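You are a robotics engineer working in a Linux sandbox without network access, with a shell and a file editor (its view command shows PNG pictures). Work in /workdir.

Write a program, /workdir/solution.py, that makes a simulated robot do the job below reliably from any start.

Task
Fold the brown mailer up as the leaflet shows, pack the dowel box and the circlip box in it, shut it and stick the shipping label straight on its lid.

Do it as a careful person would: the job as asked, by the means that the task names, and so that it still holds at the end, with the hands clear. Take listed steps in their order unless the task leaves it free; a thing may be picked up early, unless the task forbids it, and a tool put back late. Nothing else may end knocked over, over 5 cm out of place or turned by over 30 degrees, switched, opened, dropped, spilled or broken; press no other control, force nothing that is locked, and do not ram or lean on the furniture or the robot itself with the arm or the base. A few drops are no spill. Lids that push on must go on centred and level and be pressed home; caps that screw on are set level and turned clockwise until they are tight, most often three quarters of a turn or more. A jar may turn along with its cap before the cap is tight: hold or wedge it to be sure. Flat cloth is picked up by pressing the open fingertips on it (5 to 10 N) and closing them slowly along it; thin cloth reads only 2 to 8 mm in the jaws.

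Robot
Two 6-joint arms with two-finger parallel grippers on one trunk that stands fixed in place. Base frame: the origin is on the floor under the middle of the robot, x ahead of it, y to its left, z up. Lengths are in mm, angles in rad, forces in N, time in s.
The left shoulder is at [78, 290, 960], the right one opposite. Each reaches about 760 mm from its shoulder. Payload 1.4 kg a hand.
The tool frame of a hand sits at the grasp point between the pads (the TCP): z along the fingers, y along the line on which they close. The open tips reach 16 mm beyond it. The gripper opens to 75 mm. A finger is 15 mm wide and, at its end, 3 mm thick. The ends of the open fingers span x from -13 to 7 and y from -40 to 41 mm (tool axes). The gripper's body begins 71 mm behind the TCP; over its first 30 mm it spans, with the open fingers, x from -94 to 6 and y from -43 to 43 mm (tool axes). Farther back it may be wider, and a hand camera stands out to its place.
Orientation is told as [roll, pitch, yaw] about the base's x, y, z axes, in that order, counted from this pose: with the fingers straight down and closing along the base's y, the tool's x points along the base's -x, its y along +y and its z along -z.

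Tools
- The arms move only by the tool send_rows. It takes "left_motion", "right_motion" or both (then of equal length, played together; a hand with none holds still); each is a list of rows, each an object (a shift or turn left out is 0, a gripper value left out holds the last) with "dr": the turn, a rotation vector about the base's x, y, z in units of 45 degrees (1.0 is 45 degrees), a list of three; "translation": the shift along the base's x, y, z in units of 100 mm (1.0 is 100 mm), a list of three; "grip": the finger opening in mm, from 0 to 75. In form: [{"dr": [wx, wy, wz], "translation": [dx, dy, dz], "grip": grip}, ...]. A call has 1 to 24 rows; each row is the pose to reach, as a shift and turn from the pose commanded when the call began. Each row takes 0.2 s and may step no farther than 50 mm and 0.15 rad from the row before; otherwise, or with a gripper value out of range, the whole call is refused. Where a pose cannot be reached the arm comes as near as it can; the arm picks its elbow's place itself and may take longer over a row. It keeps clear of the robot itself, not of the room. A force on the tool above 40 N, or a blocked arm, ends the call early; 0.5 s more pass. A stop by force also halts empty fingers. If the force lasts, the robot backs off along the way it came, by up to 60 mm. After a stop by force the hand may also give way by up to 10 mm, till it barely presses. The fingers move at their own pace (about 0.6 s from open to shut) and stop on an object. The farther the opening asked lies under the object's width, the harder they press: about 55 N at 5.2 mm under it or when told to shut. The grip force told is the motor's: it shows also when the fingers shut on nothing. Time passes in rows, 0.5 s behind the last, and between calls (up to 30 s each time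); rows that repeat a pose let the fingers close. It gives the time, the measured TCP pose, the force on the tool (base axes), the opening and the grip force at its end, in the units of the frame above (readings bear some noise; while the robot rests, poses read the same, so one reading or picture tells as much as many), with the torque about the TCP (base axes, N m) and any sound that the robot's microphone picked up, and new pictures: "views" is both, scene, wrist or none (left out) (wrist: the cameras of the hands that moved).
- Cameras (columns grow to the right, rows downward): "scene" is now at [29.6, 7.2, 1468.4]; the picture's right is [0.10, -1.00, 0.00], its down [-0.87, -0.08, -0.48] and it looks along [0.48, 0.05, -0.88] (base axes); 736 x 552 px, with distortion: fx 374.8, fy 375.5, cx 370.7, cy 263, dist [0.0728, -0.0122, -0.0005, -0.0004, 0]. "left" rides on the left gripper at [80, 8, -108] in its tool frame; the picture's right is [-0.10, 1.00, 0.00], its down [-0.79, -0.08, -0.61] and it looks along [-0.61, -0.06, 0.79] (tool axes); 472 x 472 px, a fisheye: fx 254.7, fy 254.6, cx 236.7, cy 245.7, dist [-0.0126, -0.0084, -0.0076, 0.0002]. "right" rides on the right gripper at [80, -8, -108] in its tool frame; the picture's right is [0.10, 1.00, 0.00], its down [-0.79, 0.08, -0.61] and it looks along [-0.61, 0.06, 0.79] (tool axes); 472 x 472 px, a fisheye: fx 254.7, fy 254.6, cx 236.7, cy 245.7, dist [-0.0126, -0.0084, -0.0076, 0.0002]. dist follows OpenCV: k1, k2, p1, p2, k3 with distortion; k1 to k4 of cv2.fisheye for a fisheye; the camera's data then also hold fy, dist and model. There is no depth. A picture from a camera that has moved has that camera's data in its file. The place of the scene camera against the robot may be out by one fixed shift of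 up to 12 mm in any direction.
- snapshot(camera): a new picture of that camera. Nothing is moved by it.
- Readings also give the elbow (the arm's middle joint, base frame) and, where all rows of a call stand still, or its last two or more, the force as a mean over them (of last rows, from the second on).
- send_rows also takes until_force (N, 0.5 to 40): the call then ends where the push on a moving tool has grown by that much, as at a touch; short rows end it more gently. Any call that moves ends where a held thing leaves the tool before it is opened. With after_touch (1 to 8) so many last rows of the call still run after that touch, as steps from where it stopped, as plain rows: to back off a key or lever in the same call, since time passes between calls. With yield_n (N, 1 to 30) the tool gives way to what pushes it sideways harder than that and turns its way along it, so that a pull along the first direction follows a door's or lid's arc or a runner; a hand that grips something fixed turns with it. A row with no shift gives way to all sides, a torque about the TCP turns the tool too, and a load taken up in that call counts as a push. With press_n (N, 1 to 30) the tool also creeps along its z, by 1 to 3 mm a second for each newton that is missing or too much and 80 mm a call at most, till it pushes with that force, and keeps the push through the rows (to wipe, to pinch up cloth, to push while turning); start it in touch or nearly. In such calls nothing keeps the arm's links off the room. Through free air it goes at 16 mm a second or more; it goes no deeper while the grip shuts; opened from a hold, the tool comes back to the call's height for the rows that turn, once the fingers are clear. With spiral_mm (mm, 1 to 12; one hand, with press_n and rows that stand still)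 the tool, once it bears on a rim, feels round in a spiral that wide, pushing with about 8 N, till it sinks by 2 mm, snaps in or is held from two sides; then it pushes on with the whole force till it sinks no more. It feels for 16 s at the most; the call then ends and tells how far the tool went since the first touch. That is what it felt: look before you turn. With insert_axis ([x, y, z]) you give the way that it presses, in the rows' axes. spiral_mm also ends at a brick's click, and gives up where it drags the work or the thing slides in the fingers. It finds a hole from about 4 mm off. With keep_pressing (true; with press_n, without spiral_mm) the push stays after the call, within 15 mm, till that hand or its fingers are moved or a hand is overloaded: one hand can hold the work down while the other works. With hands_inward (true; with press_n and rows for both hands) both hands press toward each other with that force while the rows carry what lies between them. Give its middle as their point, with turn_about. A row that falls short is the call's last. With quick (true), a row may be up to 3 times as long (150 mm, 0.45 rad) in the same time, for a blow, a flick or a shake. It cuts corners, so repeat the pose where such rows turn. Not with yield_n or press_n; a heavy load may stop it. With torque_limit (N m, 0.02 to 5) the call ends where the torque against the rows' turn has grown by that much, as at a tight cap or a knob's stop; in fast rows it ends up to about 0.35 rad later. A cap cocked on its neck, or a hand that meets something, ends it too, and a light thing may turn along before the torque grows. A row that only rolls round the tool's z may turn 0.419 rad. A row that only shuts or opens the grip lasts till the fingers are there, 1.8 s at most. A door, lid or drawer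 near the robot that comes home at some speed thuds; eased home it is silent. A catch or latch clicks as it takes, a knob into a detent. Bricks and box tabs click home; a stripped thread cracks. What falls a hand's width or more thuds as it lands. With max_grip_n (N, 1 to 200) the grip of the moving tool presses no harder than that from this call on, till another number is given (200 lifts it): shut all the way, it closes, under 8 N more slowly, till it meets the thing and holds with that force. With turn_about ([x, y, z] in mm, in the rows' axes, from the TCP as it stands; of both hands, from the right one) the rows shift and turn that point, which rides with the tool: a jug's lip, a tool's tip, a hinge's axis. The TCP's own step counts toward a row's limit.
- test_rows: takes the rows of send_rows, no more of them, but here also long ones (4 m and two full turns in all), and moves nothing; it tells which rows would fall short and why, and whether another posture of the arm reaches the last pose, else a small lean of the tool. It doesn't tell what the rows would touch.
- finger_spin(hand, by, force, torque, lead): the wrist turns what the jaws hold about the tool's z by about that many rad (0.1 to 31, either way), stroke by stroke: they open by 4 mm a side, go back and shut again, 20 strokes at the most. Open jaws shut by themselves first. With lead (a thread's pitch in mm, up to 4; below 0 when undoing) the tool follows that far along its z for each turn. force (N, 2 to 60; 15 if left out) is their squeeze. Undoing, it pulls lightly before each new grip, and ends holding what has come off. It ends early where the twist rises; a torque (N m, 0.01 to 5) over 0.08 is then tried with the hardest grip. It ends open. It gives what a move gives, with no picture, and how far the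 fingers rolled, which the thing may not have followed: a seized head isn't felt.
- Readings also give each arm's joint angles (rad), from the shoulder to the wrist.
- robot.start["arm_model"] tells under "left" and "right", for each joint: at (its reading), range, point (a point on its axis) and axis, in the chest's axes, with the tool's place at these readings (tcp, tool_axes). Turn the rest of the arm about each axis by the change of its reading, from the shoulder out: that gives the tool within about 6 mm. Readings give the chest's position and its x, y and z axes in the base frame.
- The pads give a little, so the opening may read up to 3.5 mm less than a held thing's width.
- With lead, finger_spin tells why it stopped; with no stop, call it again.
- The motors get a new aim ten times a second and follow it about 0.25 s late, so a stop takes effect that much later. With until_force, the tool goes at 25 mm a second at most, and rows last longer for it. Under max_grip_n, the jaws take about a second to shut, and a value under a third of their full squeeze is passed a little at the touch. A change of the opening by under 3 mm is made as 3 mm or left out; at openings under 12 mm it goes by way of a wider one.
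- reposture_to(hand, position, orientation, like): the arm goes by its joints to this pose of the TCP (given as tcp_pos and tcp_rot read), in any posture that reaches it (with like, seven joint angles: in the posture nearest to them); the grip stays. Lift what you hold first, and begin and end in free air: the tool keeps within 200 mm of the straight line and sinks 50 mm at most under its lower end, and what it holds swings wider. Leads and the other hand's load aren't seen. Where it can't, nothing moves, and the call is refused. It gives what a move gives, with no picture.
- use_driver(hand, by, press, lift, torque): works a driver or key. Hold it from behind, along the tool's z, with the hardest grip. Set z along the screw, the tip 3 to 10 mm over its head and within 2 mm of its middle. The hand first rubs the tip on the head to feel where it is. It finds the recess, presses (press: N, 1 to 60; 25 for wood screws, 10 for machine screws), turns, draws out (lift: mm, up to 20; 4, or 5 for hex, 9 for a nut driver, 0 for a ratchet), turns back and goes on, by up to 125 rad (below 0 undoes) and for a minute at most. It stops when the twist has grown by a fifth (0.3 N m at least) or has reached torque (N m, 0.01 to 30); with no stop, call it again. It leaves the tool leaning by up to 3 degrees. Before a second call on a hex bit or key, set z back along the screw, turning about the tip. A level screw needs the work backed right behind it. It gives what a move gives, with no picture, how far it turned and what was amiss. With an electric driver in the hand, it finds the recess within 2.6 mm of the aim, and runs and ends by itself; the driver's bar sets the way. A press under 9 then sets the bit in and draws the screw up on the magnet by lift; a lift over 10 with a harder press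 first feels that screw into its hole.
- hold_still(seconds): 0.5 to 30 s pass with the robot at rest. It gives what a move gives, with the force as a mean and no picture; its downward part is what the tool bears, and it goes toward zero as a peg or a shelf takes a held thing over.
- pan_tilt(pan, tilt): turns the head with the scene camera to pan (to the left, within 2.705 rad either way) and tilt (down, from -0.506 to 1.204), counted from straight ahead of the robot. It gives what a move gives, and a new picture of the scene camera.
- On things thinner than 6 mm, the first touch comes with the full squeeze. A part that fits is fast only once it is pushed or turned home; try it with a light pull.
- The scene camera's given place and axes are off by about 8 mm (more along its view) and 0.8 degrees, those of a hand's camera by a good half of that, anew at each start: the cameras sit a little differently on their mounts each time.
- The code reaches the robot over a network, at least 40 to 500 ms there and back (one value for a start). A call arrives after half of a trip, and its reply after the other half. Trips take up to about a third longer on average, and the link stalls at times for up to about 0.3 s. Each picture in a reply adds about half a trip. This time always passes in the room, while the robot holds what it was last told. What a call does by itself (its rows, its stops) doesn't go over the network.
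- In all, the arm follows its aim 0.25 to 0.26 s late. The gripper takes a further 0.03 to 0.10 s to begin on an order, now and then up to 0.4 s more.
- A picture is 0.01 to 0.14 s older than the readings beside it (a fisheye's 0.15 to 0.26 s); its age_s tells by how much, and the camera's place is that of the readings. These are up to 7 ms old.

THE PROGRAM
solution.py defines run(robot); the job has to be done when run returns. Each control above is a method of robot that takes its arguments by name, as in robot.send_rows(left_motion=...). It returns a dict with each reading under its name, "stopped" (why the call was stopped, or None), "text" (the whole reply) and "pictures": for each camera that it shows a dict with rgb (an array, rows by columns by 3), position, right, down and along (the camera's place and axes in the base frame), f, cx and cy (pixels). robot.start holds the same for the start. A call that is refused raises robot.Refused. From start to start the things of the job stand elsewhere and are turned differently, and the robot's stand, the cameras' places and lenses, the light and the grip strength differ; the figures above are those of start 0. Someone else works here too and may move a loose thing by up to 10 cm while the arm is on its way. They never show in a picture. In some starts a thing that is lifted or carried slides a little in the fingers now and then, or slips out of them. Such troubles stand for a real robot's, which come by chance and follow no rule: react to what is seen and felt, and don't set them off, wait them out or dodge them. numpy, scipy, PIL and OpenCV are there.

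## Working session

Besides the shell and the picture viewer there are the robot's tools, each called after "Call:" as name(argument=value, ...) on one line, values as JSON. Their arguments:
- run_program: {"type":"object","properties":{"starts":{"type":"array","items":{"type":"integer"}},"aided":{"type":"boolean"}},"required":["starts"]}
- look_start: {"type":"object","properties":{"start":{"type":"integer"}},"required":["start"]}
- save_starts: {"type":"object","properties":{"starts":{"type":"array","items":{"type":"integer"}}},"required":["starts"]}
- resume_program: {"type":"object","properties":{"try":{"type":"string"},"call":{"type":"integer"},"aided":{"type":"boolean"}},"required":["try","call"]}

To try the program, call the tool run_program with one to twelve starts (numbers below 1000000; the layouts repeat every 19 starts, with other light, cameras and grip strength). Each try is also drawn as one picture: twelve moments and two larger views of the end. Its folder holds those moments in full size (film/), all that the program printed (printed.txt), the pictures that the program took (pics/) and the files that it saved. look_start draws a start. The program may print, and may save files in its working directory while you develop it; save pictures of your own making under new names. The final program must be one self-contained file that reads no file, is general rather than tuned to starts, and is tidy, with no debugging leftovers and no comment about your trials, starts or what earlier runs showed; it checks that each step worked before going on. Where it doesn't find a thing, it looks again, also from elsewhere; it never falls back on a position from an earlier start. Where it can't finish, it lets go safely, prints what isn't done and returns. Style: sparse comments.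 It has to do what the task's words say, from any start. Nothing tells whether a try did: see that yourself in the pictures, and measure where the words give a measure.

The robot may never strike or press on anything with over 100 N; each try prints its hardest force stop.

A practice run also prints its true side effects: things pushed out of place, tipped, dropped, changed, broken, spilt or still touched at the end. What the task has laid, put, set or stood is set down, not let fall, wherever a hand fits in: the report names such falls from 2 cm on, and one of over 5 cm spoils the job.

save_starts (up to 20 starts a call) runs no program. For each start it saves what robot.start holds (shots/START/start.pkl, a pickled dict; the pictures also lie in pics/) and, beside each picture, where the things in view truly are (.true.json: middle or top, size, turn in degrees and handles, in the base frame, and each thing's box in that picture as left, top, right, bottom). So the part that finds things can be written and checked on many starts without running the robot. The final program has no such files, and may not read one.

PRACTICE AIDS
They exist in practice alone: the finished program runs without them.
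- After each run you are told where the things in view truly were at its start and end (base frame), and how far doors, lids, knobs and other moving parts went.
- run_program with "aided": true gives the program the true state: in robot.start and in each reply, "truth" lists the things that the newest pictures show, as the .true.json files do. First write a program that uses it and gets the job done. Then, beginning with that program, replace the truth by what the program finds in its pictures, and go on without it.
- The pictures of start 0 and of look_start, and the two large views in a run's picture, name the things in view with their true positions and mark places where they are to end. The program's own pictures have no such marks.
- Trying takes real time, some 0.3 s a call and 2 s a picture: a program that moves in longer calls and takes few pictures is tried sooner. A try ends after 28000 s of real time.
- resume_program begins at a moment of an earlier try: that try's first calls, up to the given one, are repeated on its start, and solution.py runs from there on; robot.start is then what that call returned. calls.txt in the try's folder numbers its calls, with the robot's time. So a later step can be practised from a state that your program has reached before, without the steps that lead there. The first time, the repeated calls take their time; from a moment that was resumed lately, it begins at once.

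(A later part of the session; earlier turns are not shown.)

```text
start 120: the program ran to its end; ended at 773 s after 361 calls; force stops 0; side effects: none; picture: runs/112_start120/film.png
truly, at the start (base frame, mm): brown mailer middle [277.0, 10.0, 741.0], turned -81.0 degrees; dowel box middle [508.0, -240.0, 748.0], turned 139.0 degrees; brown mailer inside top [281.0, 11.0, 743.0], turned -81.0 degrees; circlip box middle [401.0, -318.0, 749.0], turned 117.0 degrees; shipping label middle [383.0, 297.0, 815.0], turned -53.0 degrees; brown mailer left back ear middle [342.0, 131.0, 741.0], turned to 0.0 degrees (shut 90.0, open 0.0); brown mailer left outer wall middle [258.0, 128.0, 741.0], turned to -0.0 degrees (shut 90.0, open 0.0); brown mailer back wall middle [360.0, 24.0, 741.0], turned to -0.0 degrees (shut 90.0, open 0.0); brown mailer left wall top middle [253.0, 161.0, 741.0], turned to 0.0 degrees (shut 90.0, open 0.0); brown mailer left lid wing middle [427.0, 135.0, 741.0], turned to 0.0 degrees (shut 90.0, open 0.0); brown mailer left inner wall middle [247.0, 194.0, 741.0], turned to 0.0 degrees (shut 90.0, open 0.0); brown mailer lid middle [442.0, 37.0, 741.0], turned to -0.0 degrees (shut 90.0, open 0.0); brown mailer left front ear middle [177.0, 105.0, 741.0], turned to -0.0 degrees (shut 90.0, open 0.0); brown mailer front wall middle [194.0, -3.0, 741.0], turned to -0.0 degrees (shut 90.0, open 0.0); brown mailer right inner wall middle [306.0, -173.0, 741.0], turned to 0.0 degrees (shut 90.0, open 0.0); brown mailer right back ear middle [376.0, -84.0, 741.0], turned to 0.0 degrees (shut 90.0, open 0.0)
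truly, at the end (base frame, mm): brown mailer middle [374.0, -55.0, 741.0], turned -89.0 degrees; brown mailer inside top [378.0, -55.0, 743.0], turned -89.0 degrees; shipping label middle [376.0, -79.0, 802.0], turned -91.0 degrees; lead boot middle [249.0, 495.0, 749.0], turned -90.0 degrees; lead boot middle [249.0, 550.0, 749.0], turned -90.0 degrees; lead boot middle [249.0, 605.0, 749.0], turned -90.0 degrees; ignition lead middle [400.0, 489.0, 745.0]; label feeder middle [417.0, 323.0, 777.0], turned -53.0 degrees; ignition lead middle [400.0, 544.0, 745.0]; ignition lead middle [400.0, 599.0, 745.0]; brown mailer right wall top middle [375.0, -140.0, 802.0], turned to 91.7 degrees (shut 90.0, open 0.0); brown mailer right front ear middle [345.0, -141.0, 771.0], turned to 89.5 degrees (shut 90.0, open 0.0); brown mailer right outer wall middle [376.0, -143.0, 772.0], turned to 89.6 degrees (shut 90.0, open 0.0); brown mailer right inner wall middle [375.0, -136.0, 772.0], turned to 87.6 degrees (shut 90.0, open 0.0); brown mailer right lid wing middle [376.0, -127.0, 778.0], turned to 103.0 degrees (shut 90.0, open 0.0); lead boot middle [551.0, 495.0, 749.0], turned -90.0 degrees
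truly, parts that move: brown mailer left back ear turns from 90 (shut) to 0 (open) degrees: 0 at the start, -28.3 to 154.4 on the way, 89.5 at the end; brown mailer left outer wall turns from 90 (shut) to 0 (open) degrees: -0 at the start, -0 to 90.4 on the way, 89.6 at the end; brown mailer back wall turns from 90 (shut) to 0 (open) degrees: -0 at the start, -0 to 148.6 on the way, 91 at the end; brown mailer left wall top turns from 90 (shut) to 0 (open) degrees: 0 at the start, 0 to 98.9 on the way, 82 at the end; brown mailer left lid wing turns from 90 (shut) to 0 (open) degrees: 0 at the start, -1.5 to 172 on the way, 103.1 at the end; brown mailer left inner wall turns from 90 (shut) to 0 (open) degrees: 0 at the start, -1.3 to 110.2 on the way, 97.3 at the end; brown mailer lid turns from 90 (shut) to 0 (open) degrees: -0 at the start, -55.8 to 91.5 on the way, 91.5 at the end; brown mailer left front ear turns from 90 (shut) to 0 (open) degrees: -0 at the start, -75.3 to 156.1 on the way, 89.5 at the end
The mailer is folded, packed, shut and labelled.

start 121: the program ran to its end; ended at 712 s after 317 calls; force stops 0; side effects: none; picture: runs/112_start121/film.png
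truly, at the start (base frame, mm): brown mailer middle [445.0, -102.0, 741.0], turned -71.0 degrees; dowel box middle [648.0, -342.0, 748.0], turned 105.0 degrees; brown mailer inside top [448.0, -100.0, 743.0], turned -71.0 degrees; circlip box middle [553.0, -357.0, 749.0], turned -104.0 degrees; shipping label middle [648.0, 209.0, 815.0], turned -105.0 degrees; brown mailer right front ear middle [402.0, -232.0, 741.0], turned to -0.0 degrees (shut 90.0, open 0.0); brown mailer right wall top middle [495.0, -246.0, 741.0], turned to 0.0 degrees (shut 90.0, open 0.0); brown mailer left front ear middle [330.0, -27.0, 741.0], turned to -0.0 degrees (shut 90.0, open 0.0); brown mailer right inner wall middle [506.0, -277.0, 741.0], turned to 0.0 degrees (shut 90.0, open 0.0); brown mailer right outer wall middle [484.0, -214.0, 741.0], turned to -0.0 degrees (shut 90.0, open 0.0); brown mailer front wall middle [365.0, -129.0, 741.0], turned to 0.0 degrees (shut 90.0, open 0.0); brown mailer left inner wall middle [383.0, 74.0, 741.0], turned to 0.0 degrees (shut 90.0, open 0.0); brown mailer left wall top middle [394.0, 43.0, 741.0], turned to 0.0 degrees (shut 90.0, open 0.0); brown mailer left outer wall middle [405.0, 11.0, 741.0], turned to -0.0 degrees (shut 90.0, open 0.0); brown mailer right back ear middle [559.0, -177.0, 741.0], turned to 0.0 degrees (shut 90.0, open 0.0); brown mailer left back ear middle [487.0, 28.0, 741.0], turned to 0.0 degrees (shut 90.0, open 0.0)
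truly, at the end (base frame, mm): brown mailer middle [417.0, -12.0, 741.0], turned -87.0 degrees; brown mailer inside top [421.0, -12.0, 743.0], turned -87.0 degrees; shipping label middle [419.0, -30.0, 802.0], turned -87.0 degrees; lead boot middle [399.0, 495.0, 749.0], turned -90.0 degrees; lead boot middle [399.0, 550.0, 749.0], turned -90.0 degrees; lead boot middle [399.0, 605.0, 749.0], turned -90.0 degrees; ignition lead middle [550.0, 489.0, 745.0]; ignition lead middle [550.0, 544.0, 745.0]; ignition lead middle [550.0, 599.0, 745.0]; brown mailer right wall top middle [421.0, -97.0, 803.0], turned to 82.8 degrees (shut 90.0, open 0.0); brown mailer right front ear middle [391.0, -98.0, 771.0], turned to 89.5 degrees (shut 90.0, open 0.0); brown mailer left wall top middle [413.0, 73.0, 803.0], turned to 82.3 degrees (shut 90.0, open 0.0)
truly, parts that move: brown mailer right front ear turns from 90 (shut) to 0 (open) degrees: -0 at the start, -74.9 to 151.1 on the way, 89.5 at the end; brown mailer right wall top turns from 90 (shut) to 0 (open) degrees: 0 at the start, 0 to 99.1 on the way, 82.8 at the end; brown mailer left front ear turns from 90 (shut) to 0 (open) degrees: -0 at the start, -74.9 to 156.3 on the way, 89.5 at the end; brown mailer right inner wall turns from 90 (shut) to 0 (open) degrees: 0 at the start, -2.9 to 113.3 on the way, 96.4 at the end; brown mailer right outer wall turns from 90 (shut) to 0 (open) degrees: -0 at the start, -0 to 90.4 on the way, 89.6 at the end; brown mailer front wall turns from 90 (shut) to 0 (open) degrees: 0 at the start, 0 to 160.1 on the way, 89.3 at the end; brown mailer left inner wall turns from 90 (shut) to 0 (open) degrees: 0 at the start, -3.2 to 103.6 on the way, 97 at the end; brown mailer left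 wall top turns from 90 (shut) to 0 (open) degrees: 0 at the start, 0 to 98.5 on the way, 82.3 at the end
The mailer is folded, packed, shut and labelled.

start 122: the program ran to its end; ended at 743 s after 344 calls; force stops 0; side effects: none; picture: runs/112_start122/film.png
truly, at the start (base frame, mm): brown mailer middle [363.0, -17.0, 741.0], turned -109.0 degrees; dowel box middle [456.0, -320.0, 748.0], turned 109.0 degrees; brown mailer inside top [366.0, -19.0, 743.0], turned -109.0 degrees; circlip box middle [302.0, -329.0, 749.0], turned -26.0 degrees; shipping label middle [492.0, 254.0, 815.0], turned -79.0 degrees; lead boot middle [249.0, 445.0, 749.0], turned -90.0 degrees; lead boot middle [249.0, 500.0, 749.0], turned -90.0 degrees; brown mailer right inner wall middle [301.0, -193.0, 741.0], turned to 0.0 degrees (shut 90.0, open 0.0); brown mailer right wall top middle [312.0, -162.0, 741.0], turned to 0.0 degrees (shut 90.0, open 0.0); ignition lead middle [400.0, 439.0, 745.0]; lead boot middle [249.0, 555.0, 749.0], turned -90.0 degrees; ignition lead middle [400.0, 494.0, 745.0]; brown mailer right outer wall middle [323.0, -130.0, 741.0], turned to -0.0 degrees (shut 90.0, open 0.0); brown mailer right back ear middle [405.0, -147.0, 741.0], turned to 0.0 degrees (shut 90.0, open 0.0); ignition lead middle [400.0, 549.0, 745.0]; brown mailer right front ear middle [248.0, -92.0, 741.0], turned to -0.0 degrees (shut 90.0, open 0.0)
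truly, at the end (base frame, mm): brown mailer middle [380.0, -16.0, 741.0], turned -86.0 degrees; brown mailer inside top [384.0, -15.0, 743.0], turned -86.0 degrees; circlip box middle [372.0, 18.0, 752.0], turned 5.0 degrees; shipping label middle [384.0, -33.0, 802.0], turned -87.0 degrees; lead boot middle [249.0, 445.0, 749.0], turned -90.0 degrees; lead boot middle [249.0, 500.0, 749.0], turned -90.0 degrees; lead boot middle [249.0, 555.0, 749.0], turned -90.0 degrees; ignition lead middle [400.0, 439.0, 745.0]; ignition lead middle [400.0, 494.0, 745.0]; ignition lead middle [400.0, 549.0, 745.0]; lead boot middle [551.0, 445.0, 749.0], turned -90.0 degrees; lead boot middle [551.0, 500.0, 749.0], turned -90.0 degrees; brown mailer right wall top middle [386.0, -101.0, 802.0], turned to 92.5 degrees (shut 90.0, open 0.0); label feeder middle [534.0, 262.0, 777.0], turned -79.0 degrees; lead boot middle [551.0, 555.0, 749.0], turned -90.0 degrees; brown mailer right front ear middle [355.0, -103.0, 771.0], turned to 89.5 degrees (shut 90.0, open 0.0)
truly, parts that move: brown mailer right inner wall turns from 90 (shut) to 0 (open) degrees: 0 at the start, 0 to 110.7 on the way, 86.8 at the end; brown mailer right wall top turns from 90 (shut) to 0 (open) degrees: 0 at the start, 0 to 98.8 on the way, 92.5 at the end; brown mailer right outer wall turns from 90 (shut) to 0 (open) degrees: -0 at the start, -0 to 90.4 on the way, 89.6 at the end; brown mailer right back ear turns from 90 (shut) to 0 (open) degrees: 0 at the start, -29.1 to 141.2 on the way, 89.5 at the end; brown mailer right front ear turns from 90 (shut) to 0 (open) degrees: -0 at the start, -75.7 to 156.4 on the way, 89.5 at the end; brown mailer left front ear turns from 90 (shut) to 0 (open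) degrees: -0 at the start, -75.7 to 154.6 on the way, 89.5 at the end; brown mailer front wall turns from 90 (shut) to 0 (open) degrees: 0 at the start, 0 to 160.3 on the way, 89.3 at the end; brown mailer left outer wall turns from 90 (shut) to 0 (open) degrees: -0 at the start, -0 to 90.5 on the way, 89.5 at the end
The mailer is folded, packed, shut and labelled.

start 123: the program ran to its end; ended at 765 s after 347 calls; force stops 0; side effects: none; picture: runs/112_start123/film.png
truly, at the start (base frame, mm): brown mailer middle [385.0, -100.0, 741.0], turned -94.0 degrees; dowel box middle [484.0, -343.0, 748.0], turned 98.0 degrees; brown mailer inside top [389.0, -101.0, 743.0], turned -94.0 degrees; circlip box middle [658.0, -277.0, 749.0], turned 8.0 degrees; shipping label middle [639.0, 240.0, 815.0], turned -110.0 degrees; brown mailer right front ear middle [295.0, -203.0, 741.0], turned to -0.0 degrees (shut 90.0, open 0.0); brown mailer left front ear middle [310.0, 14.0, 741.0], turned to -0.0 degrees (shut 90.0, open 0.0); brown mailer right outer wall middle [377.0, -219.0, 741.0], turned to -0.0 degrees (shut 90.0, open 0.0); brown mailer right wall top middle [374.0, -253.0, 741.0], turned to 0.0 degrees (shut 90.0, open 0.0); brown mailer right inner wall middle [372.0, -286.0, 741.0], turned to 0.0 degrees (shut 90.0, open 0.0); brown mailer front wall middle [301.0, -95.0, 741.0], turned to -0.0 degrees (shut 90.0, open 0.0); brown mailer left outer wall middle [394.0, 18.0, 741.0], turned to -0.0 degrees (shut 90.0, open 0.0); brown mailer left wall top middle [396.0, 52.0, 741.0], turned to 0.0 degrees (shut 90.0, open 0.0); brown mailer right back ear middle [460.0, -215.0, 741.0], turned to 0.0 degrees (shut 90.0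, open 0.0); brown mailer left inner wall middle [398.0, 85.0, 741.0], turned to 0.0 degrees (shut 90.0, open 0.0); brown mailer back wall middle [470.0, -107.0, 741.0], turned to -0.0 degrees (shut 90.0, open 0.0)
truly, at the end (base frame, mm): brown mailer middle [396.0, -15.0, 741.0], turned -91.0 degrees; brown mailer inside top [400.0, -15.0, 743.0], turned -91.0 degrees; shipping label middle [398.0, -35.0, 802.0], turned -91.0 degrees; lead boot middle [349.0, 445.0, 749.0], turned -90.0 degrees; lead boot middle [349.0, 500.0, 749.0], turned -90.0 degrees; lead boot middle [349.0, 555.0, 749.0], turned -90.0 degrees; ignition lead middle [500.0, 439.0, 745.0]; ignition lead middle [500.0, 494.0, 745.0]; ignition lead middle [500.0, 549.0, 745.0]; brown mailer right wall top middle [395.0, -100.0, 803.0], turned to 87.6 degrees (shut 90.0, open 0.0); brown mailer right front ear middle [364.0, -99.0, 771.0], turned to 89.5 degrees (shut 90.0, open 0.0); brown mailer right outer wall middle [395.0, -103.0, 772.0], turned to 89.5 degrees (shut 90.0, open 0.0); brown mailer right inner wall middle [395.0, -96.0, 773.0], turned to 91.8 degrees (shut 90.0, open 0.0); brown mailer right lid wing middle [396.0, -87.0, 778.0], turned to 102.7 degrees (shut 90.0, open 0.0)
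truly, parts that move: brown mailer right front ear turns from 90 (shut) to 0 (open) degrees: -0 at the start, -74.9 to 155.1 on the way, 89.5 at the end; brown mailer left front ear turns from 90 (shut) to 0 (open) degrees: -0 at the start, -74.9 to 155.5 on the way, 89.5 at the end; brown mailer right outer wall turns from 90 (shut) to 0 (open) degrees: -0 at the start, -0 to 90.4 on the way, 89.5 at the end; brown mailer right wall top turns from 90 (shut) to 0 (open) degrees: 0 at the start, 0 to 98.8 on the way, 87.6 at the end; brown mailer right inner wall turns from 90 (shut) to 0 (open) degrees: 0 at the start, -1.2 to 105.3 on the way, 91.8 at the end; brown mailer front wall turns from 90 (shut) to 0 (open) degrees: -0 at the start, -0 to 160 on the way, 89.3 at the end; brown mailer left outer wall turns from 90 (shut) to 0 (open) degrees: -0 at the start, -0 to 90.4 on the way, 89.6 at the end; brown mailer left wall top turns from 90 (shut) to 0 (open) degrees: 0 at the start, 0 to 94.7 on the way, 91.7 at the end
The mailer is folded, packed, shut and labelled.

start 124: the program ran to its end; ended at 766 s after 361 calls; force stops 0; side effects: none; picture: runs/112_start124/film.png
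truly, at the start (base frame, mm): brown mailer middle [251.0, -86.0, 741.0], turned -64.0 degrees; dowel box middle [408.0, -221.0, 748.0], turned -75.0 degrees; brown mailer inside top [254.0, -84.0, 743.0], turned -64.0 degrees; circlip box middle [539.0, -240.0, 749.0], turned -155.0 degrees; shipping label middle [429.0, 332.0, 815.0], turned -82.0 degrees; brown mailer right wall top middle [317.0, -224.0, 741.0], turned to 0.0 degrees (shut 90.0, open 0.0); brown mailer right outer wall middle [302.0, -194.0, 741.0], turned to -0.0 degrees (shut 90.0, open 0.0); brown mailer right inner wall middle [331.0, -254.0, 741.0], turned to 0.0 degrees (shut 90.0, open 0.0); brown mailer right back ear middle [373.0, -149.0, 741.0], turned to 0.0 degrees (shut 90.0, open 0.0); brown mailer right front ear middle [223.0, -220.0, 741.0], turned to -0.0 degrees (shut 90.0, open 0.0); brown mailer left back ear middle [279.0, 48.0, 741.0], turned to 0.0 degrees (shut 90.0, open 0.0); brown mailer left wall top middle [185.0, 52.0, 741.0], turned to 0.0 degrees (shut 90.0, open 0.0); brown mailer left outer wall middle [200.0, 21.0, 741.0], turned to -0.0 degrees (shut 90.0, open 0.0); brown mailer left lid wing middle [359.0, 76.0, 741.0], turned to 0.0 degrees (shut 90.0, open 0.0); brown mailer left inner wall middle [171.0, 82.0, 741.0], turned to 0.0 degrees (shut 90.0, open 0.0); brown mailer right lid wing middle [445.0, -104.0, 741.0], turned to 0.0 degrees (shut 90.0, open 0.0)
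truly, at the end (base frame, mm): brown mailer middle [390.0, -15.0, 741.0], turned -86.0 degrees; brown mailer inside top [394.0, -15.0, 743.0], turned -86.0 degrees; shipping label middle [395.0, -30.0, 802.0], turned -84.0 degrees; lead boot middle [199.0, 495.0, 749.0], turned -90.0 degrees; lead boot middle [199.0, 550.0, 749.0], turned -90.0 degrees; ignition lead middle [350.0, 489.0, 745.0]; ignition lead middle [350.0, 544.0, 745.0]; lead boot middle [199.0, 605.0, 749.0], turned -90.0 degrees; ignition lead middle [350.0, 599.0, 745.0]; label feeder middle [472.0, 338.0, 777.0], turned -82.0 degrees; lead boot middle [501.0, 495.0, 749.0], turned -90.0 degrees; lead boot middle [501.0, 550.0, 749.0], turned -90.0 degrees; lead boot middle [501.0, 605.0, 749.0], turned -90.0 degrees; brown mailer right wall top middle [395.0, -100.0, 803.0], turned to 80.2 degrees (shut 90.0, open 0.0); brown mailer right front ear middle [365.0, -102.0, 771.0], turned to 89.5 degrees (shut 90.0, open 0.0); brown mailer left wall top middle [385.0, 70.0, 803.0], turned to 88.3 degrees (shut 90.0, open 0.0)
truly, parts that move: brown mailer right wall top turns from 90 (shut) to 0 (open) degrees: 0 at the start, 0 to 95.6 on the way, 80.2 at the end; brown mailer right outer wall turns from 90 (shut) to 0 (open) degrees: -0 at the start, -0 to 90.4 on the way, 89.6 at the end; brown mailer right inner wall turns from 90 (shut) to 0 (open) degrees: 0 at the start, -1 to 108.2 on the way, 99 at the end; brown mailer right back ear turns from 90 (shut) to 0 (open) degrees: 0 at the start, -28.4 to 137.9 on the way, 89.5 at the end; brown mailer right front ear turns from 90 (shut) to 0 (open) degrees: -0 at the start, -72.5 to 155.5 on the way, 89.5 at the end; brown mailer left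 back ear turns from 90 (shut) to 0 (open) degrees: 0 at the start, -28.4 to 154.3 on the way, 89.5 at the end; brown mailer left wall top turns from 90 (shut) to 0 (open) degrees: 0 at the start, 0 to 98.9 on the way, 88.3 at the end; brown mailer left outer wall turns from 90 (shut) to 0 (open) degrees: -0 at the start, -0 to 90.4 on the way, 89.5 at the end
The mailer is folded, packed, shut and labelled.

start 125: the program ran to its end; ended at 737 s after 335 calls; force stops 0; side effects: none; picture: runs/112_start125/film.png
truly, at the start (base frame, mm): brown mailer middle [439.0, 31.0, 741.0], turned -83.0 degrees; dowel box middle [637.0, -212.0, 748.0], turned 139.0 degrees; brown mailer inside top [443.0, 31.0, 743.0], turned -83.0 degrees; circlip box middle [529.0, -292.0, 749.0], turned 0.0 degrees; shipping label middle [578.0, 273.0, 815.0], turned -69.0 degrees; brown mailer left front ear middle [344.0, 129.0, 741.0], turned to -0.0 degrees (shut 90.0, open 0.0); brown mailer front wall middle [356.0, 21.0, 741.0], turned to 0.0 degrees (shut 90.0, open 0.0); brown mailer right front ear middle [369.0, -87.0, 741.0], turned to -0.0 degrees (shut 90.0, open 0.0); brown mailer left outer wall middle [425.0, 149.0, 741.0], turned to -0.0 degrees (shut 90.0, open 0.0); brown mailer right inner wall middle [461.0, -154.0, 741.0], turned to 0.0 degrees (shut 90.0, open 0.0); brown mailer left wall top middle [421.0, 183.0, 741.0], turned to 0.0 degrees (shut 90.0, open 0.0); brown mailer right wall top middle [457.0, -121.0, 741.0], turned to 0.0 degrees (shut 90.0, open 0.0); brown mailer left inner wall middle [418.0, 216.0, 741.0], turned to 0.0 degrees (shut 90.0, open 0.0); brown mailer right outer wall middle [453.0, -87.0, 741.0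], turned to -0.0 degrees (shut 90.0, open 0.0); brown mailer left back ear middle [509.0, 148.0, 741.0], turned to 0.0 degrees (shut 90.0, open 0.0); brown mailer back wall middle [523.0, 41.0, 741.0], turned to -0.0 degrees (shut 90.0, open 0.0)
truly, at the end (base frame, mm): brown mailer middle [365.0, 4.0, 741.0], turned -90.0 degrees; brown mailer inside top [369.0, 4.0, 743.0], turned -90.0 degrees; shipping label middle [367.0, -13.0, 802.0], turned -90.0 degrees; lead boot middle [349.0, 495.0, 749.0], turned -90.0 degrees; lead boot middle [349.0, 550.0, 749.0], turned -90.0 degrees; lead boot middle [349.0, 605.0, 749.0], turned -90.0 degrees; ignition lead middle [500.0, 489.0, 745.0]; ignition lead middle [500.0, 544.0, 745.0]; ignition lead middle [500.0, 599.0, 745.0]; brown mailer left wall top middle [365.0, 89.0, 803.0], turned to 86.2 degrees (shut 90.0, open 0.0); brown mailer left front ear middle [335.0, 89.0, 771.0], turned to 89.5 degrees (shut 90.0, open 0.0); brown mailer right wall top middle [364.0, -81.0, 803.0], turned to 82.8 degrees (shut 90.0, open 0.0); brown mailer left outer wall middle [365.0, 93.0, 772.0], turned to 89.6 degrees (shut 90.0, open 0.0); brown mailer right front ear middle [334.0, -81.0, 771.0], turned to 89.5 degrees (shut 90.0, open 0.0); brown mailer left inner wall middle [365.0, 85.0, 773.0], turned to 93.1 degrees (shut 90.0, open 0.0); brown mailer right outer wall middle [364.0, -84.0, 772.0], turned to 89.6 degrees (shut 90.0, open 0.0)
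truly, parts that move: brown mailer left front ear turns from 90 (shut) to 0 (open) degrees: -0 at the start, -74.6 to 158.1 on the way, 89.5 at the end; brown mailer front wall turns from 90 (shut) to 0 (open) degrees: 0 at the start, 0 to 160 on the way, 89.3 at the end; brown mailer right front ear turns from 90 (shut) to 0 (open) degrees: -0 at the start, -74.6 to 156.4 on the way, 89.5 at the end; brown mailer left outer wall turns from 90 (shut) to 0 (open) degrees: -0 at the start, -0 to 90.5 on the way, 89.6 at the end; brown mailer right inner wall turns from 90 (shut) to 0 (open) degrees: 0 at the start, -2.6 to 109.9 on the way, 96.5 at the end; brown mailer left wall top turns from 90 (shut) to 0 (open) degrees: 0 at the start, 0 to 99 on the way, 86.2 at the end; brown mailer right wall top turns from 90 (shut) to 0 (open) degrees: 0 at the start, 0 to 88.2 on the way, 82.8 at the end; brown mailer left inner wall turns from 90 (shut) to 0 (open) degrees: 0 at the start, -1.9 to 109.5 on the way, 93.1 at the end
The mailer is folded, packed, shut and labelled.
```

```bash
cd /workdir && cp solution.py dev/final_112.py; ls runs/112_start118 runs/112_start118/pics | head -80; cat runs/112_start118/calls.txt | sed -n 70,125p | cut -c1-200
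```

```text
runs/112_start118:
calls.txt
film
film.png
pics
printed.txt
solution.py

runs/112_start118/pics:
000_left.json
000_left.png
000_right.json
000_right.png
000_scene.json
000_scene.png
002_scene.json
002_scene.png
003_scene.json
003_scene.png
006_right.json
006_right.png
007_left.json
007_left.png
012_right.json
012_right.png
013_left.json
013_left.png
016_right.json
016_right.png
017_left.json
017_left.png
021_right.json
021_right.png
022_left.json
022_left.png
026_right.json
026_right.png
027_left.json
027_left.png
030_scene.json
030_scene.png
034_right.json
034_right.png
041_right.json
041_right.png
048_scene.json
048_scene.png
049_scene.json
049_scene.png
053_right.json
053_right.png
060_right.json
060_right.png
066_scene.json
066_scene.png
068_scene.json
068_scene.png
073_scene.json
073_scene.png
074_scene.json
074_scene.png
077_right.json
077_right.png
078_left.json
078_left.png
082_right.json
082_right.png
083_left.json
083_left.png
089_scene.json
089_scene.png
101_scene.json
101_scene.png
110_scene.json
110_scene.png
115_scene.json
115_scene.png
119_scene.json
119_scene.png
127_scene.json
70 144.1 s send_rows
71 146.7 s send_rows
72 148.8 s send_rows
73 150.0 s send_rows
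74 150.1 s snapshot
75 153.7 s send_rows
76 155.5 s send_rows
77 158.1 s send_rows
78 160.2 s send_rows
79 164.2 s send_rows
80 166.0 s send_rows
81 167.8 s send_rows
82 170.6 s send_rows
83 175.4 s send_rows
84 175.5 s snapshot
85 178.5 s send_rows
86 180.5 s send_rows
87 181.7 s send_rows
88 187.2 s send_rows
89 188.2 s send_rows
90 194.8 s hold_still
91 196.8 s send_rows
92 197.1 s snapshot
93 199.5 s send_rows
94 201.9 s send_rows
95 203.7 s send_rows
96 205.7 s send_rows
97 205.8 s snapshot
98 207.4 s send_rows
99 211.0 s send_rows
100 212.1 s send_rows
101 212.2 s snapshot
102 214.6 s send_rows
103 216.8 s send_rows
104 218.2 s send_rows
105 222.2 s send_rows
106 224.0 s send_rows
107 226.2 s send_rows
108 226.3 s snapshot
109 229.4 s send_rows
110 230.8 s send_rows
111 234.1 s send_rows
112 235.8 s send_rows
113 238.0 s send_rows
114 238.1 s snapshot
115 241.3 s send_rows
116 242.7 s send_rows
117 245.9 s send_rows
118 247.5 s send_rows
119 249.7 s send_rows
120 249.9 s snapshot
121 252.2 s send_rows
122 254.2 s send_rows
123 255.8 s send_rows
124 258.0 s send_rows
```

View /workdir/runs/112_start118/film.png

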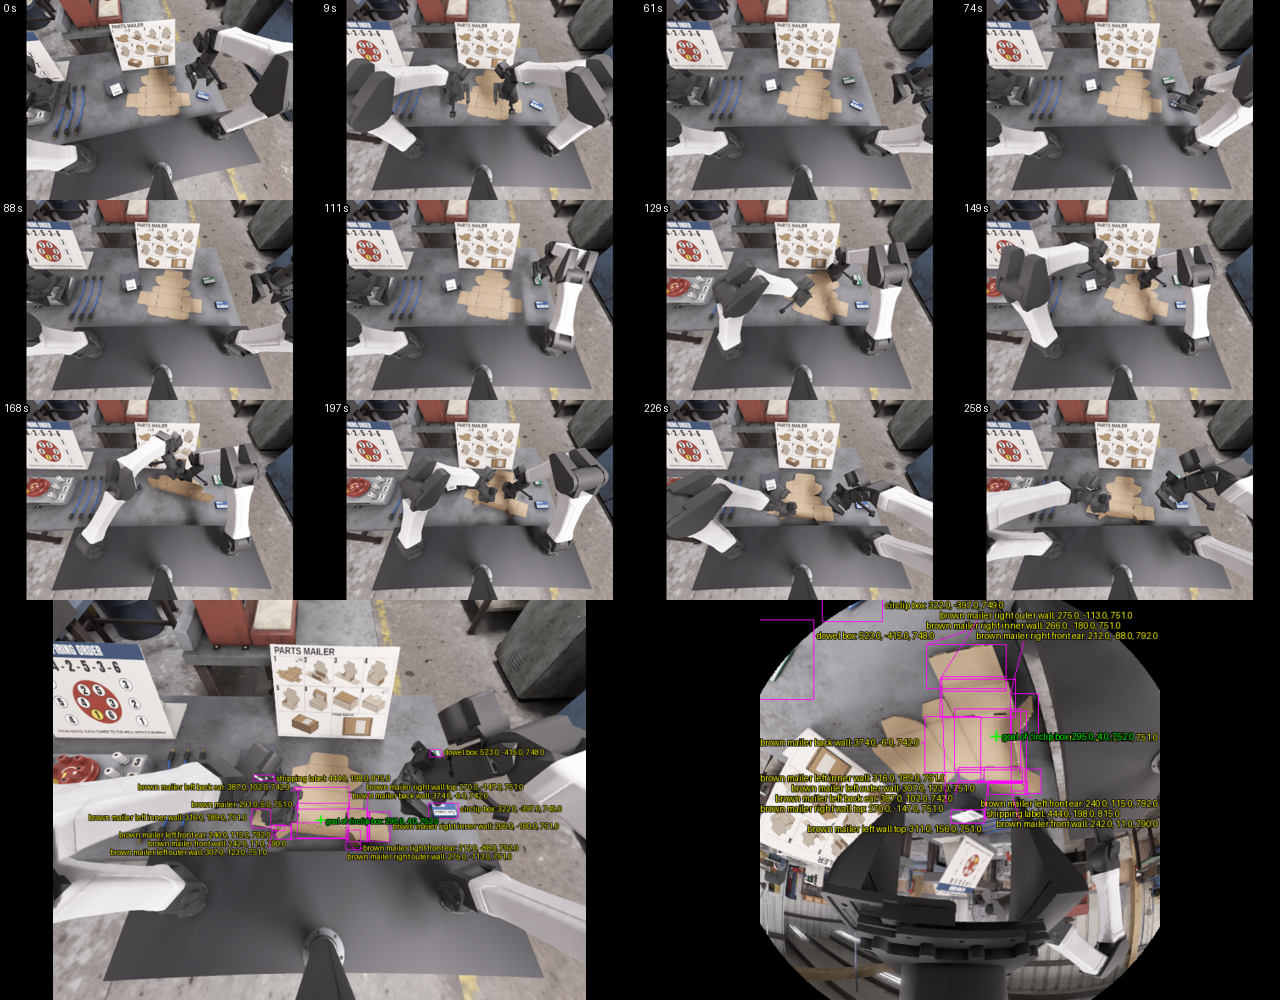

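```bash
cd /workdir && ls runs/112_start118/pics/*.png | tail -12; ls runs/112_start118/film; cat > dev/mont.py <<'EOF'
import sys,cv2,numpy as np
out,box,z,cols=sys.argv[1],eval(sys.argv[2]),float(sys.argv[3]),int(sys.argv[4])
ims=[]
for f in sys.argv[5:]:
    im=cv2.imread(f)
    if box: im=im[box[1]:box[3],box[0]:box[2]]
    im=cv2.resize(im,None,fx=z,fy=z,interpolation=cv2.INTER_CUBIC); cv2.putText(im,f.split('/')[-1][:-4],(4,16),0,.55,(0,255,255),1); ims.append(im)
h=max(i.shape[0] for i in ims); w=max(i.shape[1] for i in ims)
ims=[cv2.copyMakeBorder(i,0,h-i.shape[0],0,w-i.shape[1],0) for i in ims]
while len(ims)%cols: ims.append(ims[0]*0)
cv2.imwrite(out,np.vstack([np.hstack(ims[i:i+cols]) for i in range(0,len(ims),cols)]))
EOF
P=runs/112_start118/pics; python dev/mont.py /tmp/a.png "(230,170,560,400)" 1.5 3 $P/089_scene.png $P/101_scene.png $P/110_scene.png $P/115_scene.png $P/119_scene.png $(ls $P/1[2-9]*_scene.png | head -4); grep -n "TIP_FLOOR\|PRESS_BACK\|PINCH_FRONT\|LOWER_FLOOR\|PRESS_FLOOR\|CLEAR_OF_BACK" src/g_paths.py
```

```text
runs/112_start118/pics/077_right.png
runs/112_start118/pics/078_left.png
runs/112_start118/pics/082_right.png
runs/112_start118/pics/083_left.png
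runs/112_start118/pics/089_scene.png
runs/112_start118/pics/101_scene.png
runs/112_start118/pics/110_scene.png
runs/112_start118/pics/115_scene.png
runs/112_start118/pics/119_scene.png
runs/112_start118/pics/127_scene.png
runs/112_start118/pics/133_scene.png
runs/112_start118/pics/139_scene.png
00_0s.png
01_9s.png
02_61s.png
03_74s.png
04_88s.png
05_111s.png
06_129s.png
07_149s.png
08_168s.png
09_197s.png
10_226s.png
11_258s.png
71:PRESS_BACK = Way((15, 92, 3), hand(88, -33, 18), grip=0, force=-18 * UP)
72:CLEAR_OF_BACK = [Way((170, 110, 130), hand(80, -25)), Way((230, 40, 150), hand(70, -25))]
73:PRESS_FLOOR = Way((62, 32, 3), hand(85, -33, 12), grip=0, force=-20 * UP)
97:TIP_FLOOR = [tipping(angle) for angle in (10, 14, 18, 22, 28, 36, 44, 52, 60, 70, 80, 92)]
98:PINCH_FRONT = pinching(FRONT_HOOK.edge(92) - 22 * UP, hand(90, -32))
99:LOWER_FLOOR = [Way(BACK_CREASE + 52 * OUT + 108 * forth(angle) + 41 * UP, hand(90, -32), pace=12,
```

View /tmp/a.png

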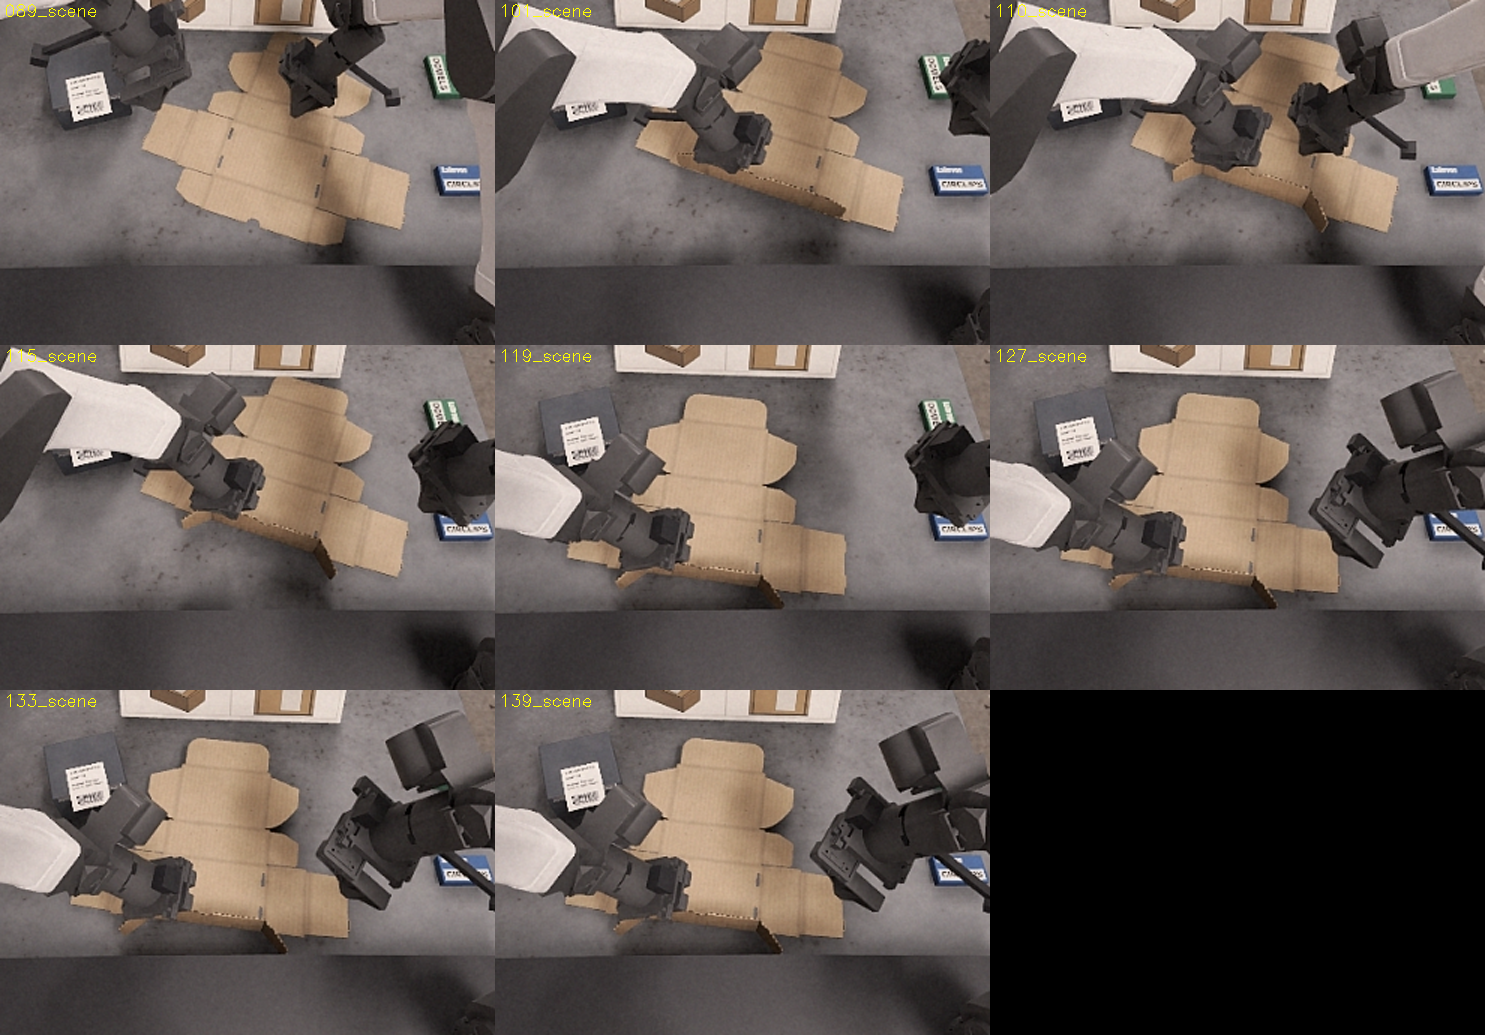

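```bash
cd /workdir && F=runs/112_start118/film; python dev/mont.py /tmp/a.png "(230,120,560,400)" 2 2 $F/07_149s.png $F/08_168s.png; sed -n 60,125p src/g_paths.py; sed -n 72,92p runs/112_start118/calls.txt | tr '\n' ';'
```

```text
                      for t in (0.1, 0.35, 0.65, 1)]
        turns = [turn(t) for t in (0.2, 0.4, 0.6, 0.8, 1)] + [turn(1, 6), turn(1, 11)]
        self.walk = [Way(self.edge(lift), R, corner, opening, self.pick[-1].force, 20) for R in turns]
        self.out = out
        self.ways = [self.above, self.land[-1], self.pick[-1], self.walk[-1]]


# Front and back wall. The floor is tipped up by its front edge, the front wall is
# pinched and the floor let down again, which breaks the front crease.

FRONT_HOOK = Hook(vec(52, 54, 0), forth, 168.5, 90, 1, 30, 6.5, 7)
PRESS_BACK = Way((15, 92, 3), hand(88, -33, 18), grip=0, force=-18 * UP)
CLEAR_OF_BACK = [Way((170, 110, 130), hand(80, -25)), Way((230, 40, 150), hand(70, -25))]
PRESS_FLOOR = Way((62, 32, 3), hand(85, -33, 12), grip=0, force=-20 * UP)


def by_front_wall(angle):
    return Way(FRONT_CREASE + 52 * OUT + 40.5 * forth(angle), hand(90, -38, angle - 90), pace=25)


def leave_front(angle):
    way = by_front_wall(angle)
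    return [way, way.but(grip=12), way.but(grip=28), way.but(45 * UP)]


def tipping(angle):
    t = np.clip((angle - 28) / 42, 0, 1)
    force = 2 * forth(angle + 90) - forth(angle) * np.interp(angle, (10, 25, 50, 80), (6, 4, 3, 0))
    return Way(FRONT_HOOK.edge(angle) - UP * np.clip((angle - 30) * 0.3, 0, 13),
               hand(99 - 9 * t, -18 - 14 * t, 12 * t - 16), (7, 15, 7), force=force, pace=20)


def pinching(point, turn, openings=(30, 15, 3)):
    """Shuts or opens the jaws with the outer pad standing still."""
    return [Way(point, turn, pad(gap), 0 if gap == 3 else gap) for gap in openings]


TIP_FLOOR = [tipping(angle) for angle in (10, 14, 18, 22, 28, 36, 44, 52, 60, 70, 80, 92)]
PINCH_FRONT = pinching(FRONT_HOOK.edge(92) - 22 * UP, hand(90, -32))
LOWER_FLOOR = [Way(BACK_CREASE + 52 * OUT + 108 * forth(angle) + 41 * UP, hand(90, -32), pace=12,
                   force=-UP * np.interp(angle, (0, 30, 70, 90), (3, 3, 5, 2)))
               for angle in (80, 70, 60, 50, 40, 30, 20, 10, 3, 0)]


def front_push(angle, force, pace):
    return Way(FRONT_CREASE + 52 * OUT + 42 * forth(angle) - 2 * forth(angle + 90),
               hand(90, -30, -np.clip((angle - 90) / 2, 0, 15)), pad(30), force=force, pace=pace)


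FRONT_OVER = (pinching((52, -55.5, 44), hand(90, -30), (3, 16, 30))
              + [front_push(a, forth(a + 90) * f, 15) for a, f in ((90, 3), (105, 4.5), (120, 5.5), (135, 6.5))]
              + [front_push(145, (0, 4.5, -9), 8), front_push(152, (0, 4.5, -15), 8), front_push(157, (0, 5, -22), 8)])
FRONT_BACK = [front_push(a, forth(a + 90) * f, 25) for a, f in ((135, 4), (115, 2), (95, 0))]
REGRIP_FRONT = pinching((52, -57, 42), hand(90, -38, -2))


def by_wing(wall, lid, away=0, grip=None, force=(0, 0, 0), pace=12):
    """Pinches the lid beside its wing; both angles count from the table."""
    point = BACK_CREASE + 76 * OUT + 61 * back(wall) + 86 * back(lid)
    point = point + away * (86 * OUT + 5 * back(lid))
    return Way(point, rx(max(lid, 60) - 90) @ hand(90, -50), TCP, grip, force, pace)


def reach_for_wing(wall, lid):
    """Beside the leaning lid, onto it, and then up with it while the jaws shut."""
    return [by_wing(wall, wall + lid, 1, 70, pace=40), by_wing(wall, wall + lid, 0, 70, pace=40),
72 148.8 s send_rows;73 150.0 s send_rows;74 150.1 s snapshot;75 153.7 s send_rows;76 155.5 s send_rows;77 158.1 s send_rows;78 160.2 s send_rows;79 164.2 s send_rows;80 166.0 s send_rows;81 167.8 s send_rows;82 170.6 s send_rows;83 175.4 s send_rows;84 175.5 s snapshot;85 178.5 s send_rows;86 180.5 s send_rows;87 181.7 s send_rows;88 187.2 s send_rows;89 188.2 s send_rows;90 194.8 s hold_still;91 196.8 s send_rows;92 197.1 s snapshot;
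```

View /tmp/a.png

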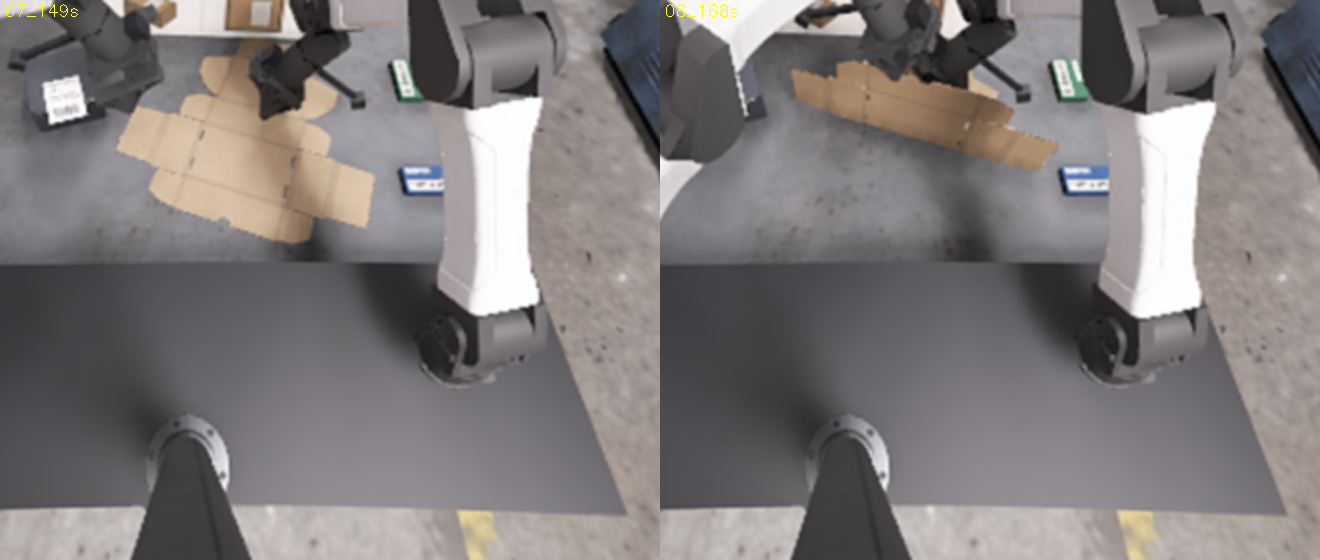

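```bash
cd /workdir && P=runs/112_start118/pics; python dev/mont.py /tmp/a.png "(330,160,480,260)" 4.5 2 $P/068_scene.png $P/074_scene.png $P/089_scene.png $P/101_scene.png $P/110_scene.png $P/115_scene.png; sed -n 1,135p src/h_plan.py
```

```text
# ---------------------------------------------------------------- planning

FLOOR_CORNERS = cuboid((-88, 88), (-54, 54), [0])
STANDING = {'front': 86, 'back': 80, 'lid': -30}
STANDING_SIZES = ((0, (180, 112, 66)), (85, (260, 60, 160)), (115, (150, 50, 205)))
BLANK_ENDS = np.array([(125, 10, 0), (-125, 10, 0)])
DRAG_SPOTS = [vec(x * side, y, CARD) for side in SIDES
              for x, y in ((0, -80), (0, 170), (0, 225), (125, 10), (165, 0), (95, -82), (95, 85), (65, 170))]


def for_hand(side, *paths):
    return [(side, way) for path in paths for way in path]


class Stage:
    """What a stretch of the work asks of the mailer's place: ways, room for the card, table under some points.

    With `together`, the hands are at the last two ways at the same time.
    """

    def __init__(self, ways, folds=(), supported=FLOOR_CORNERS, usual=(380, 0, -90), together=False):
        self.ways, self.supported, self.usual, self.together = ways, supported, vec(*usual), together
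        self.card = apply(inverse(planar((0, 0, 0))), np.vstack(Mailer((0, 0, 0), folds).outlines(1))[::3])

    def placed(self, place):
        T = planar(place)
        return [(side, way.placed(T, side)) for side, way in self.ways]


def side_folds(side, outer=90, top=88, inner=91):
    return {('outer', side): outer, ('top', side): top, ('inner', side): inner}


def ear_folds(angle, sides=SIDES):
    return {(ear, side): angle for ear in EARS for side in sides}


FOLDED = {**STANDING, **ear_folds(90), **side_folds(RIGHT), **side_folds(LEFT)}


@cache
def front_stage(first):
    ways = (for_hand(first, FRONT_HOOK.ways, TIP_FLOOR[::3], PINCH_FRONT[:1], LOWER_FLOOR[::3], FRONT_OVER[-1:])
            + for_hand(-first, [PRESS_BACK, PRESS_FLOOR], CLEAR_OF_BACK))
    return Stage(ways, supported=[*FLOOR_CORNERS, (52 * first, -119, 0)], usual=(352, -52 * first, 22 * first - 90))


@cache
def back_stage(first):
    ways = (for_hand(first, [by_front_wall(88)])
            + for_hand(-first, reach_for_wing(42, 0)[:2], BACK_OVER[::2], BACK_BACK[-1:]))
    return Stage(ways, {'front': 89, 'back': 42}, usual=(360, -40 * first, 15 * first - 90))


@cache
def ear_stage():
    paths = [path[1::2] for end in EARS.values() for path in ear_paths(end, 80)] + [[by_front_wall(88)]]
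    return Stage(for_hand(RIGHT, *paths) + for_hand(LEFT, *paths), STANDING)


@cache
def side_stage(side, first):
    ways = for_hand(side, SIDE_HOOK.ways, CURL[::2], [PINCH_SIDE], RAISE_SIDE[::2], LEAVE_SIDE[-1:], BEHIND_SIDE,
                    ROLL_OVER[::3], [by_front_wall(93), rocking(8)[1], seating()[1]])
    ways += for_hand(-side, [*reach_for_lid(74, -30), LID_GRIP.way(-25)] if first else [by_front_wall(93)])
    folds = {**STANDING, **ear_folds(85), **({} if first else side_folds(-side))}
    return Stage(ways, folds, [*FLOOR_CORNERS, (240 * side, 8, 0)], together=not first)


def aside_stage(side):
    return Stage(for_hand(side, [by_front_wall(93)]), FOLDED, usual=(360, 130, -90))


def closing_stage(heading, slope):
    packing = [box_grasp(size).placed(planar(place, CARD)) for size, _, place in BOXES.values()]
    labelling = [laying_label(heading, slope)[1], *leaving_label(heading, slope)[::2]]
    ways = for_hand(RIGHT, packing, WINGS[RIGHT][0], WINGS[RIGHT][1][2::3], REACH_TUCK, map(tucking, (0, 55, 115)),
                    STEER_DOWN[::4], [PRESS_LID[-1], dab(0, 25)])
    ways += for_hand(LEFT, reach_for_lid(90, -27), WINGS[LEFT][0], WINGS[LEFT][1][2::3], LEAVE_HALF[1:], REACH_BACK,
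                     [BACKSTOP], [way.placed(np.eye(4), LEFT) for way in labelling])
    return Stage(ways, FOLDED, usual=(388, 10, -96))


class Room:
    """What stands on the table, and the choice of places and ways that keep clear of it."""

    def __init__(self, arms, table, leaflet, label):
        self.arms, (self.front, self.right), self.leaflet = arms, table, leaflet
        self.feeder = Block((*apply(label.frame, (0, 31, 0))[:2], label.place[2]), (120, 144, FEEDER_TOP), np.eye(4))
        self.blocks, self.places = [self.leaflet, self.feeder], {}

    def avoid(self, boxes):
        """From now on the mailer's places also keep clear of these boxes."""
        self.blocks, self.places = [self.leaflet, self.feeder, *boxes], {}

    def solids(self, ways):
        """For each hand: its joints at its ways, and points on the hand and forearm."""
        for side, arm in self.arms.items():
            poses = np.array([way.pose for other, way in ways if other == side])
            if len(poses):
                q = arm.joints_for(poses)
                yield q, np.concatenate(arm.solids(q + arm.error[3:9], 50)[:-1], 1)

    def strain(self, ways, blocks=None):
        """Shortfalls of joint room and of clearance; one is slight."""
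        parts = [[]]
        for q, points in self.solids(ways):
            parts += [(11 - joint_room(q)) / 4, (50 - np.degrees(q[:, 2])) / 9,
                      (33 - CHEST.distance(points).min(1)) / 7]
            parts += [(28 - block.distance(points).min(1)) / 8 for block in blocks or self.blocks]
        parts.append([(24 - self.lead_room(side, way)) / 5 for side, way in ways if way.force[2] < -10])
        return np.maximum(np.concatenate(parts), 0)

    def lead_room(self, side, way):
        """A hand that presses is commanded beyond its place, and that pose too must be clear of the chest."""
        arm = self.arms[side]
        solids = arm.solids(arm.solve(arm.command(way.pose, way.force, way.moment)), 20)
        return CHEST.distance(np.vstack(solids[:-1]) - arm.error[:3]).min()

    def inside(self, points):
        return np.minimum(points[..., 0] - self.front, points[..., 1] - self.right)

    def misfit(self, place, stage):
        card, ways = apply(planar(place), stage.card), stage.placed(place)
        clear = [block.distance(card).min() for block in self.blocks]
        clear.append(self.inside(apply(planar(place), stage.supported)).min())
        if stage.together:
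            right, left = (points[0] for _, points in self.solids(ways[-2:]))
            clear.append(cKDTree(right).query(left)[0].min() - 10)
        return np.r_[self.strain(ways), np.maximum(22 - vec(*clear), 0) / 4, (place - stage.usual) / (60, 60, 10)]

    def cost(self, place, stage):
        return float((self.misfit(place, stage) ** 2).sum())

    def suits(self, place, goal, stage):
```

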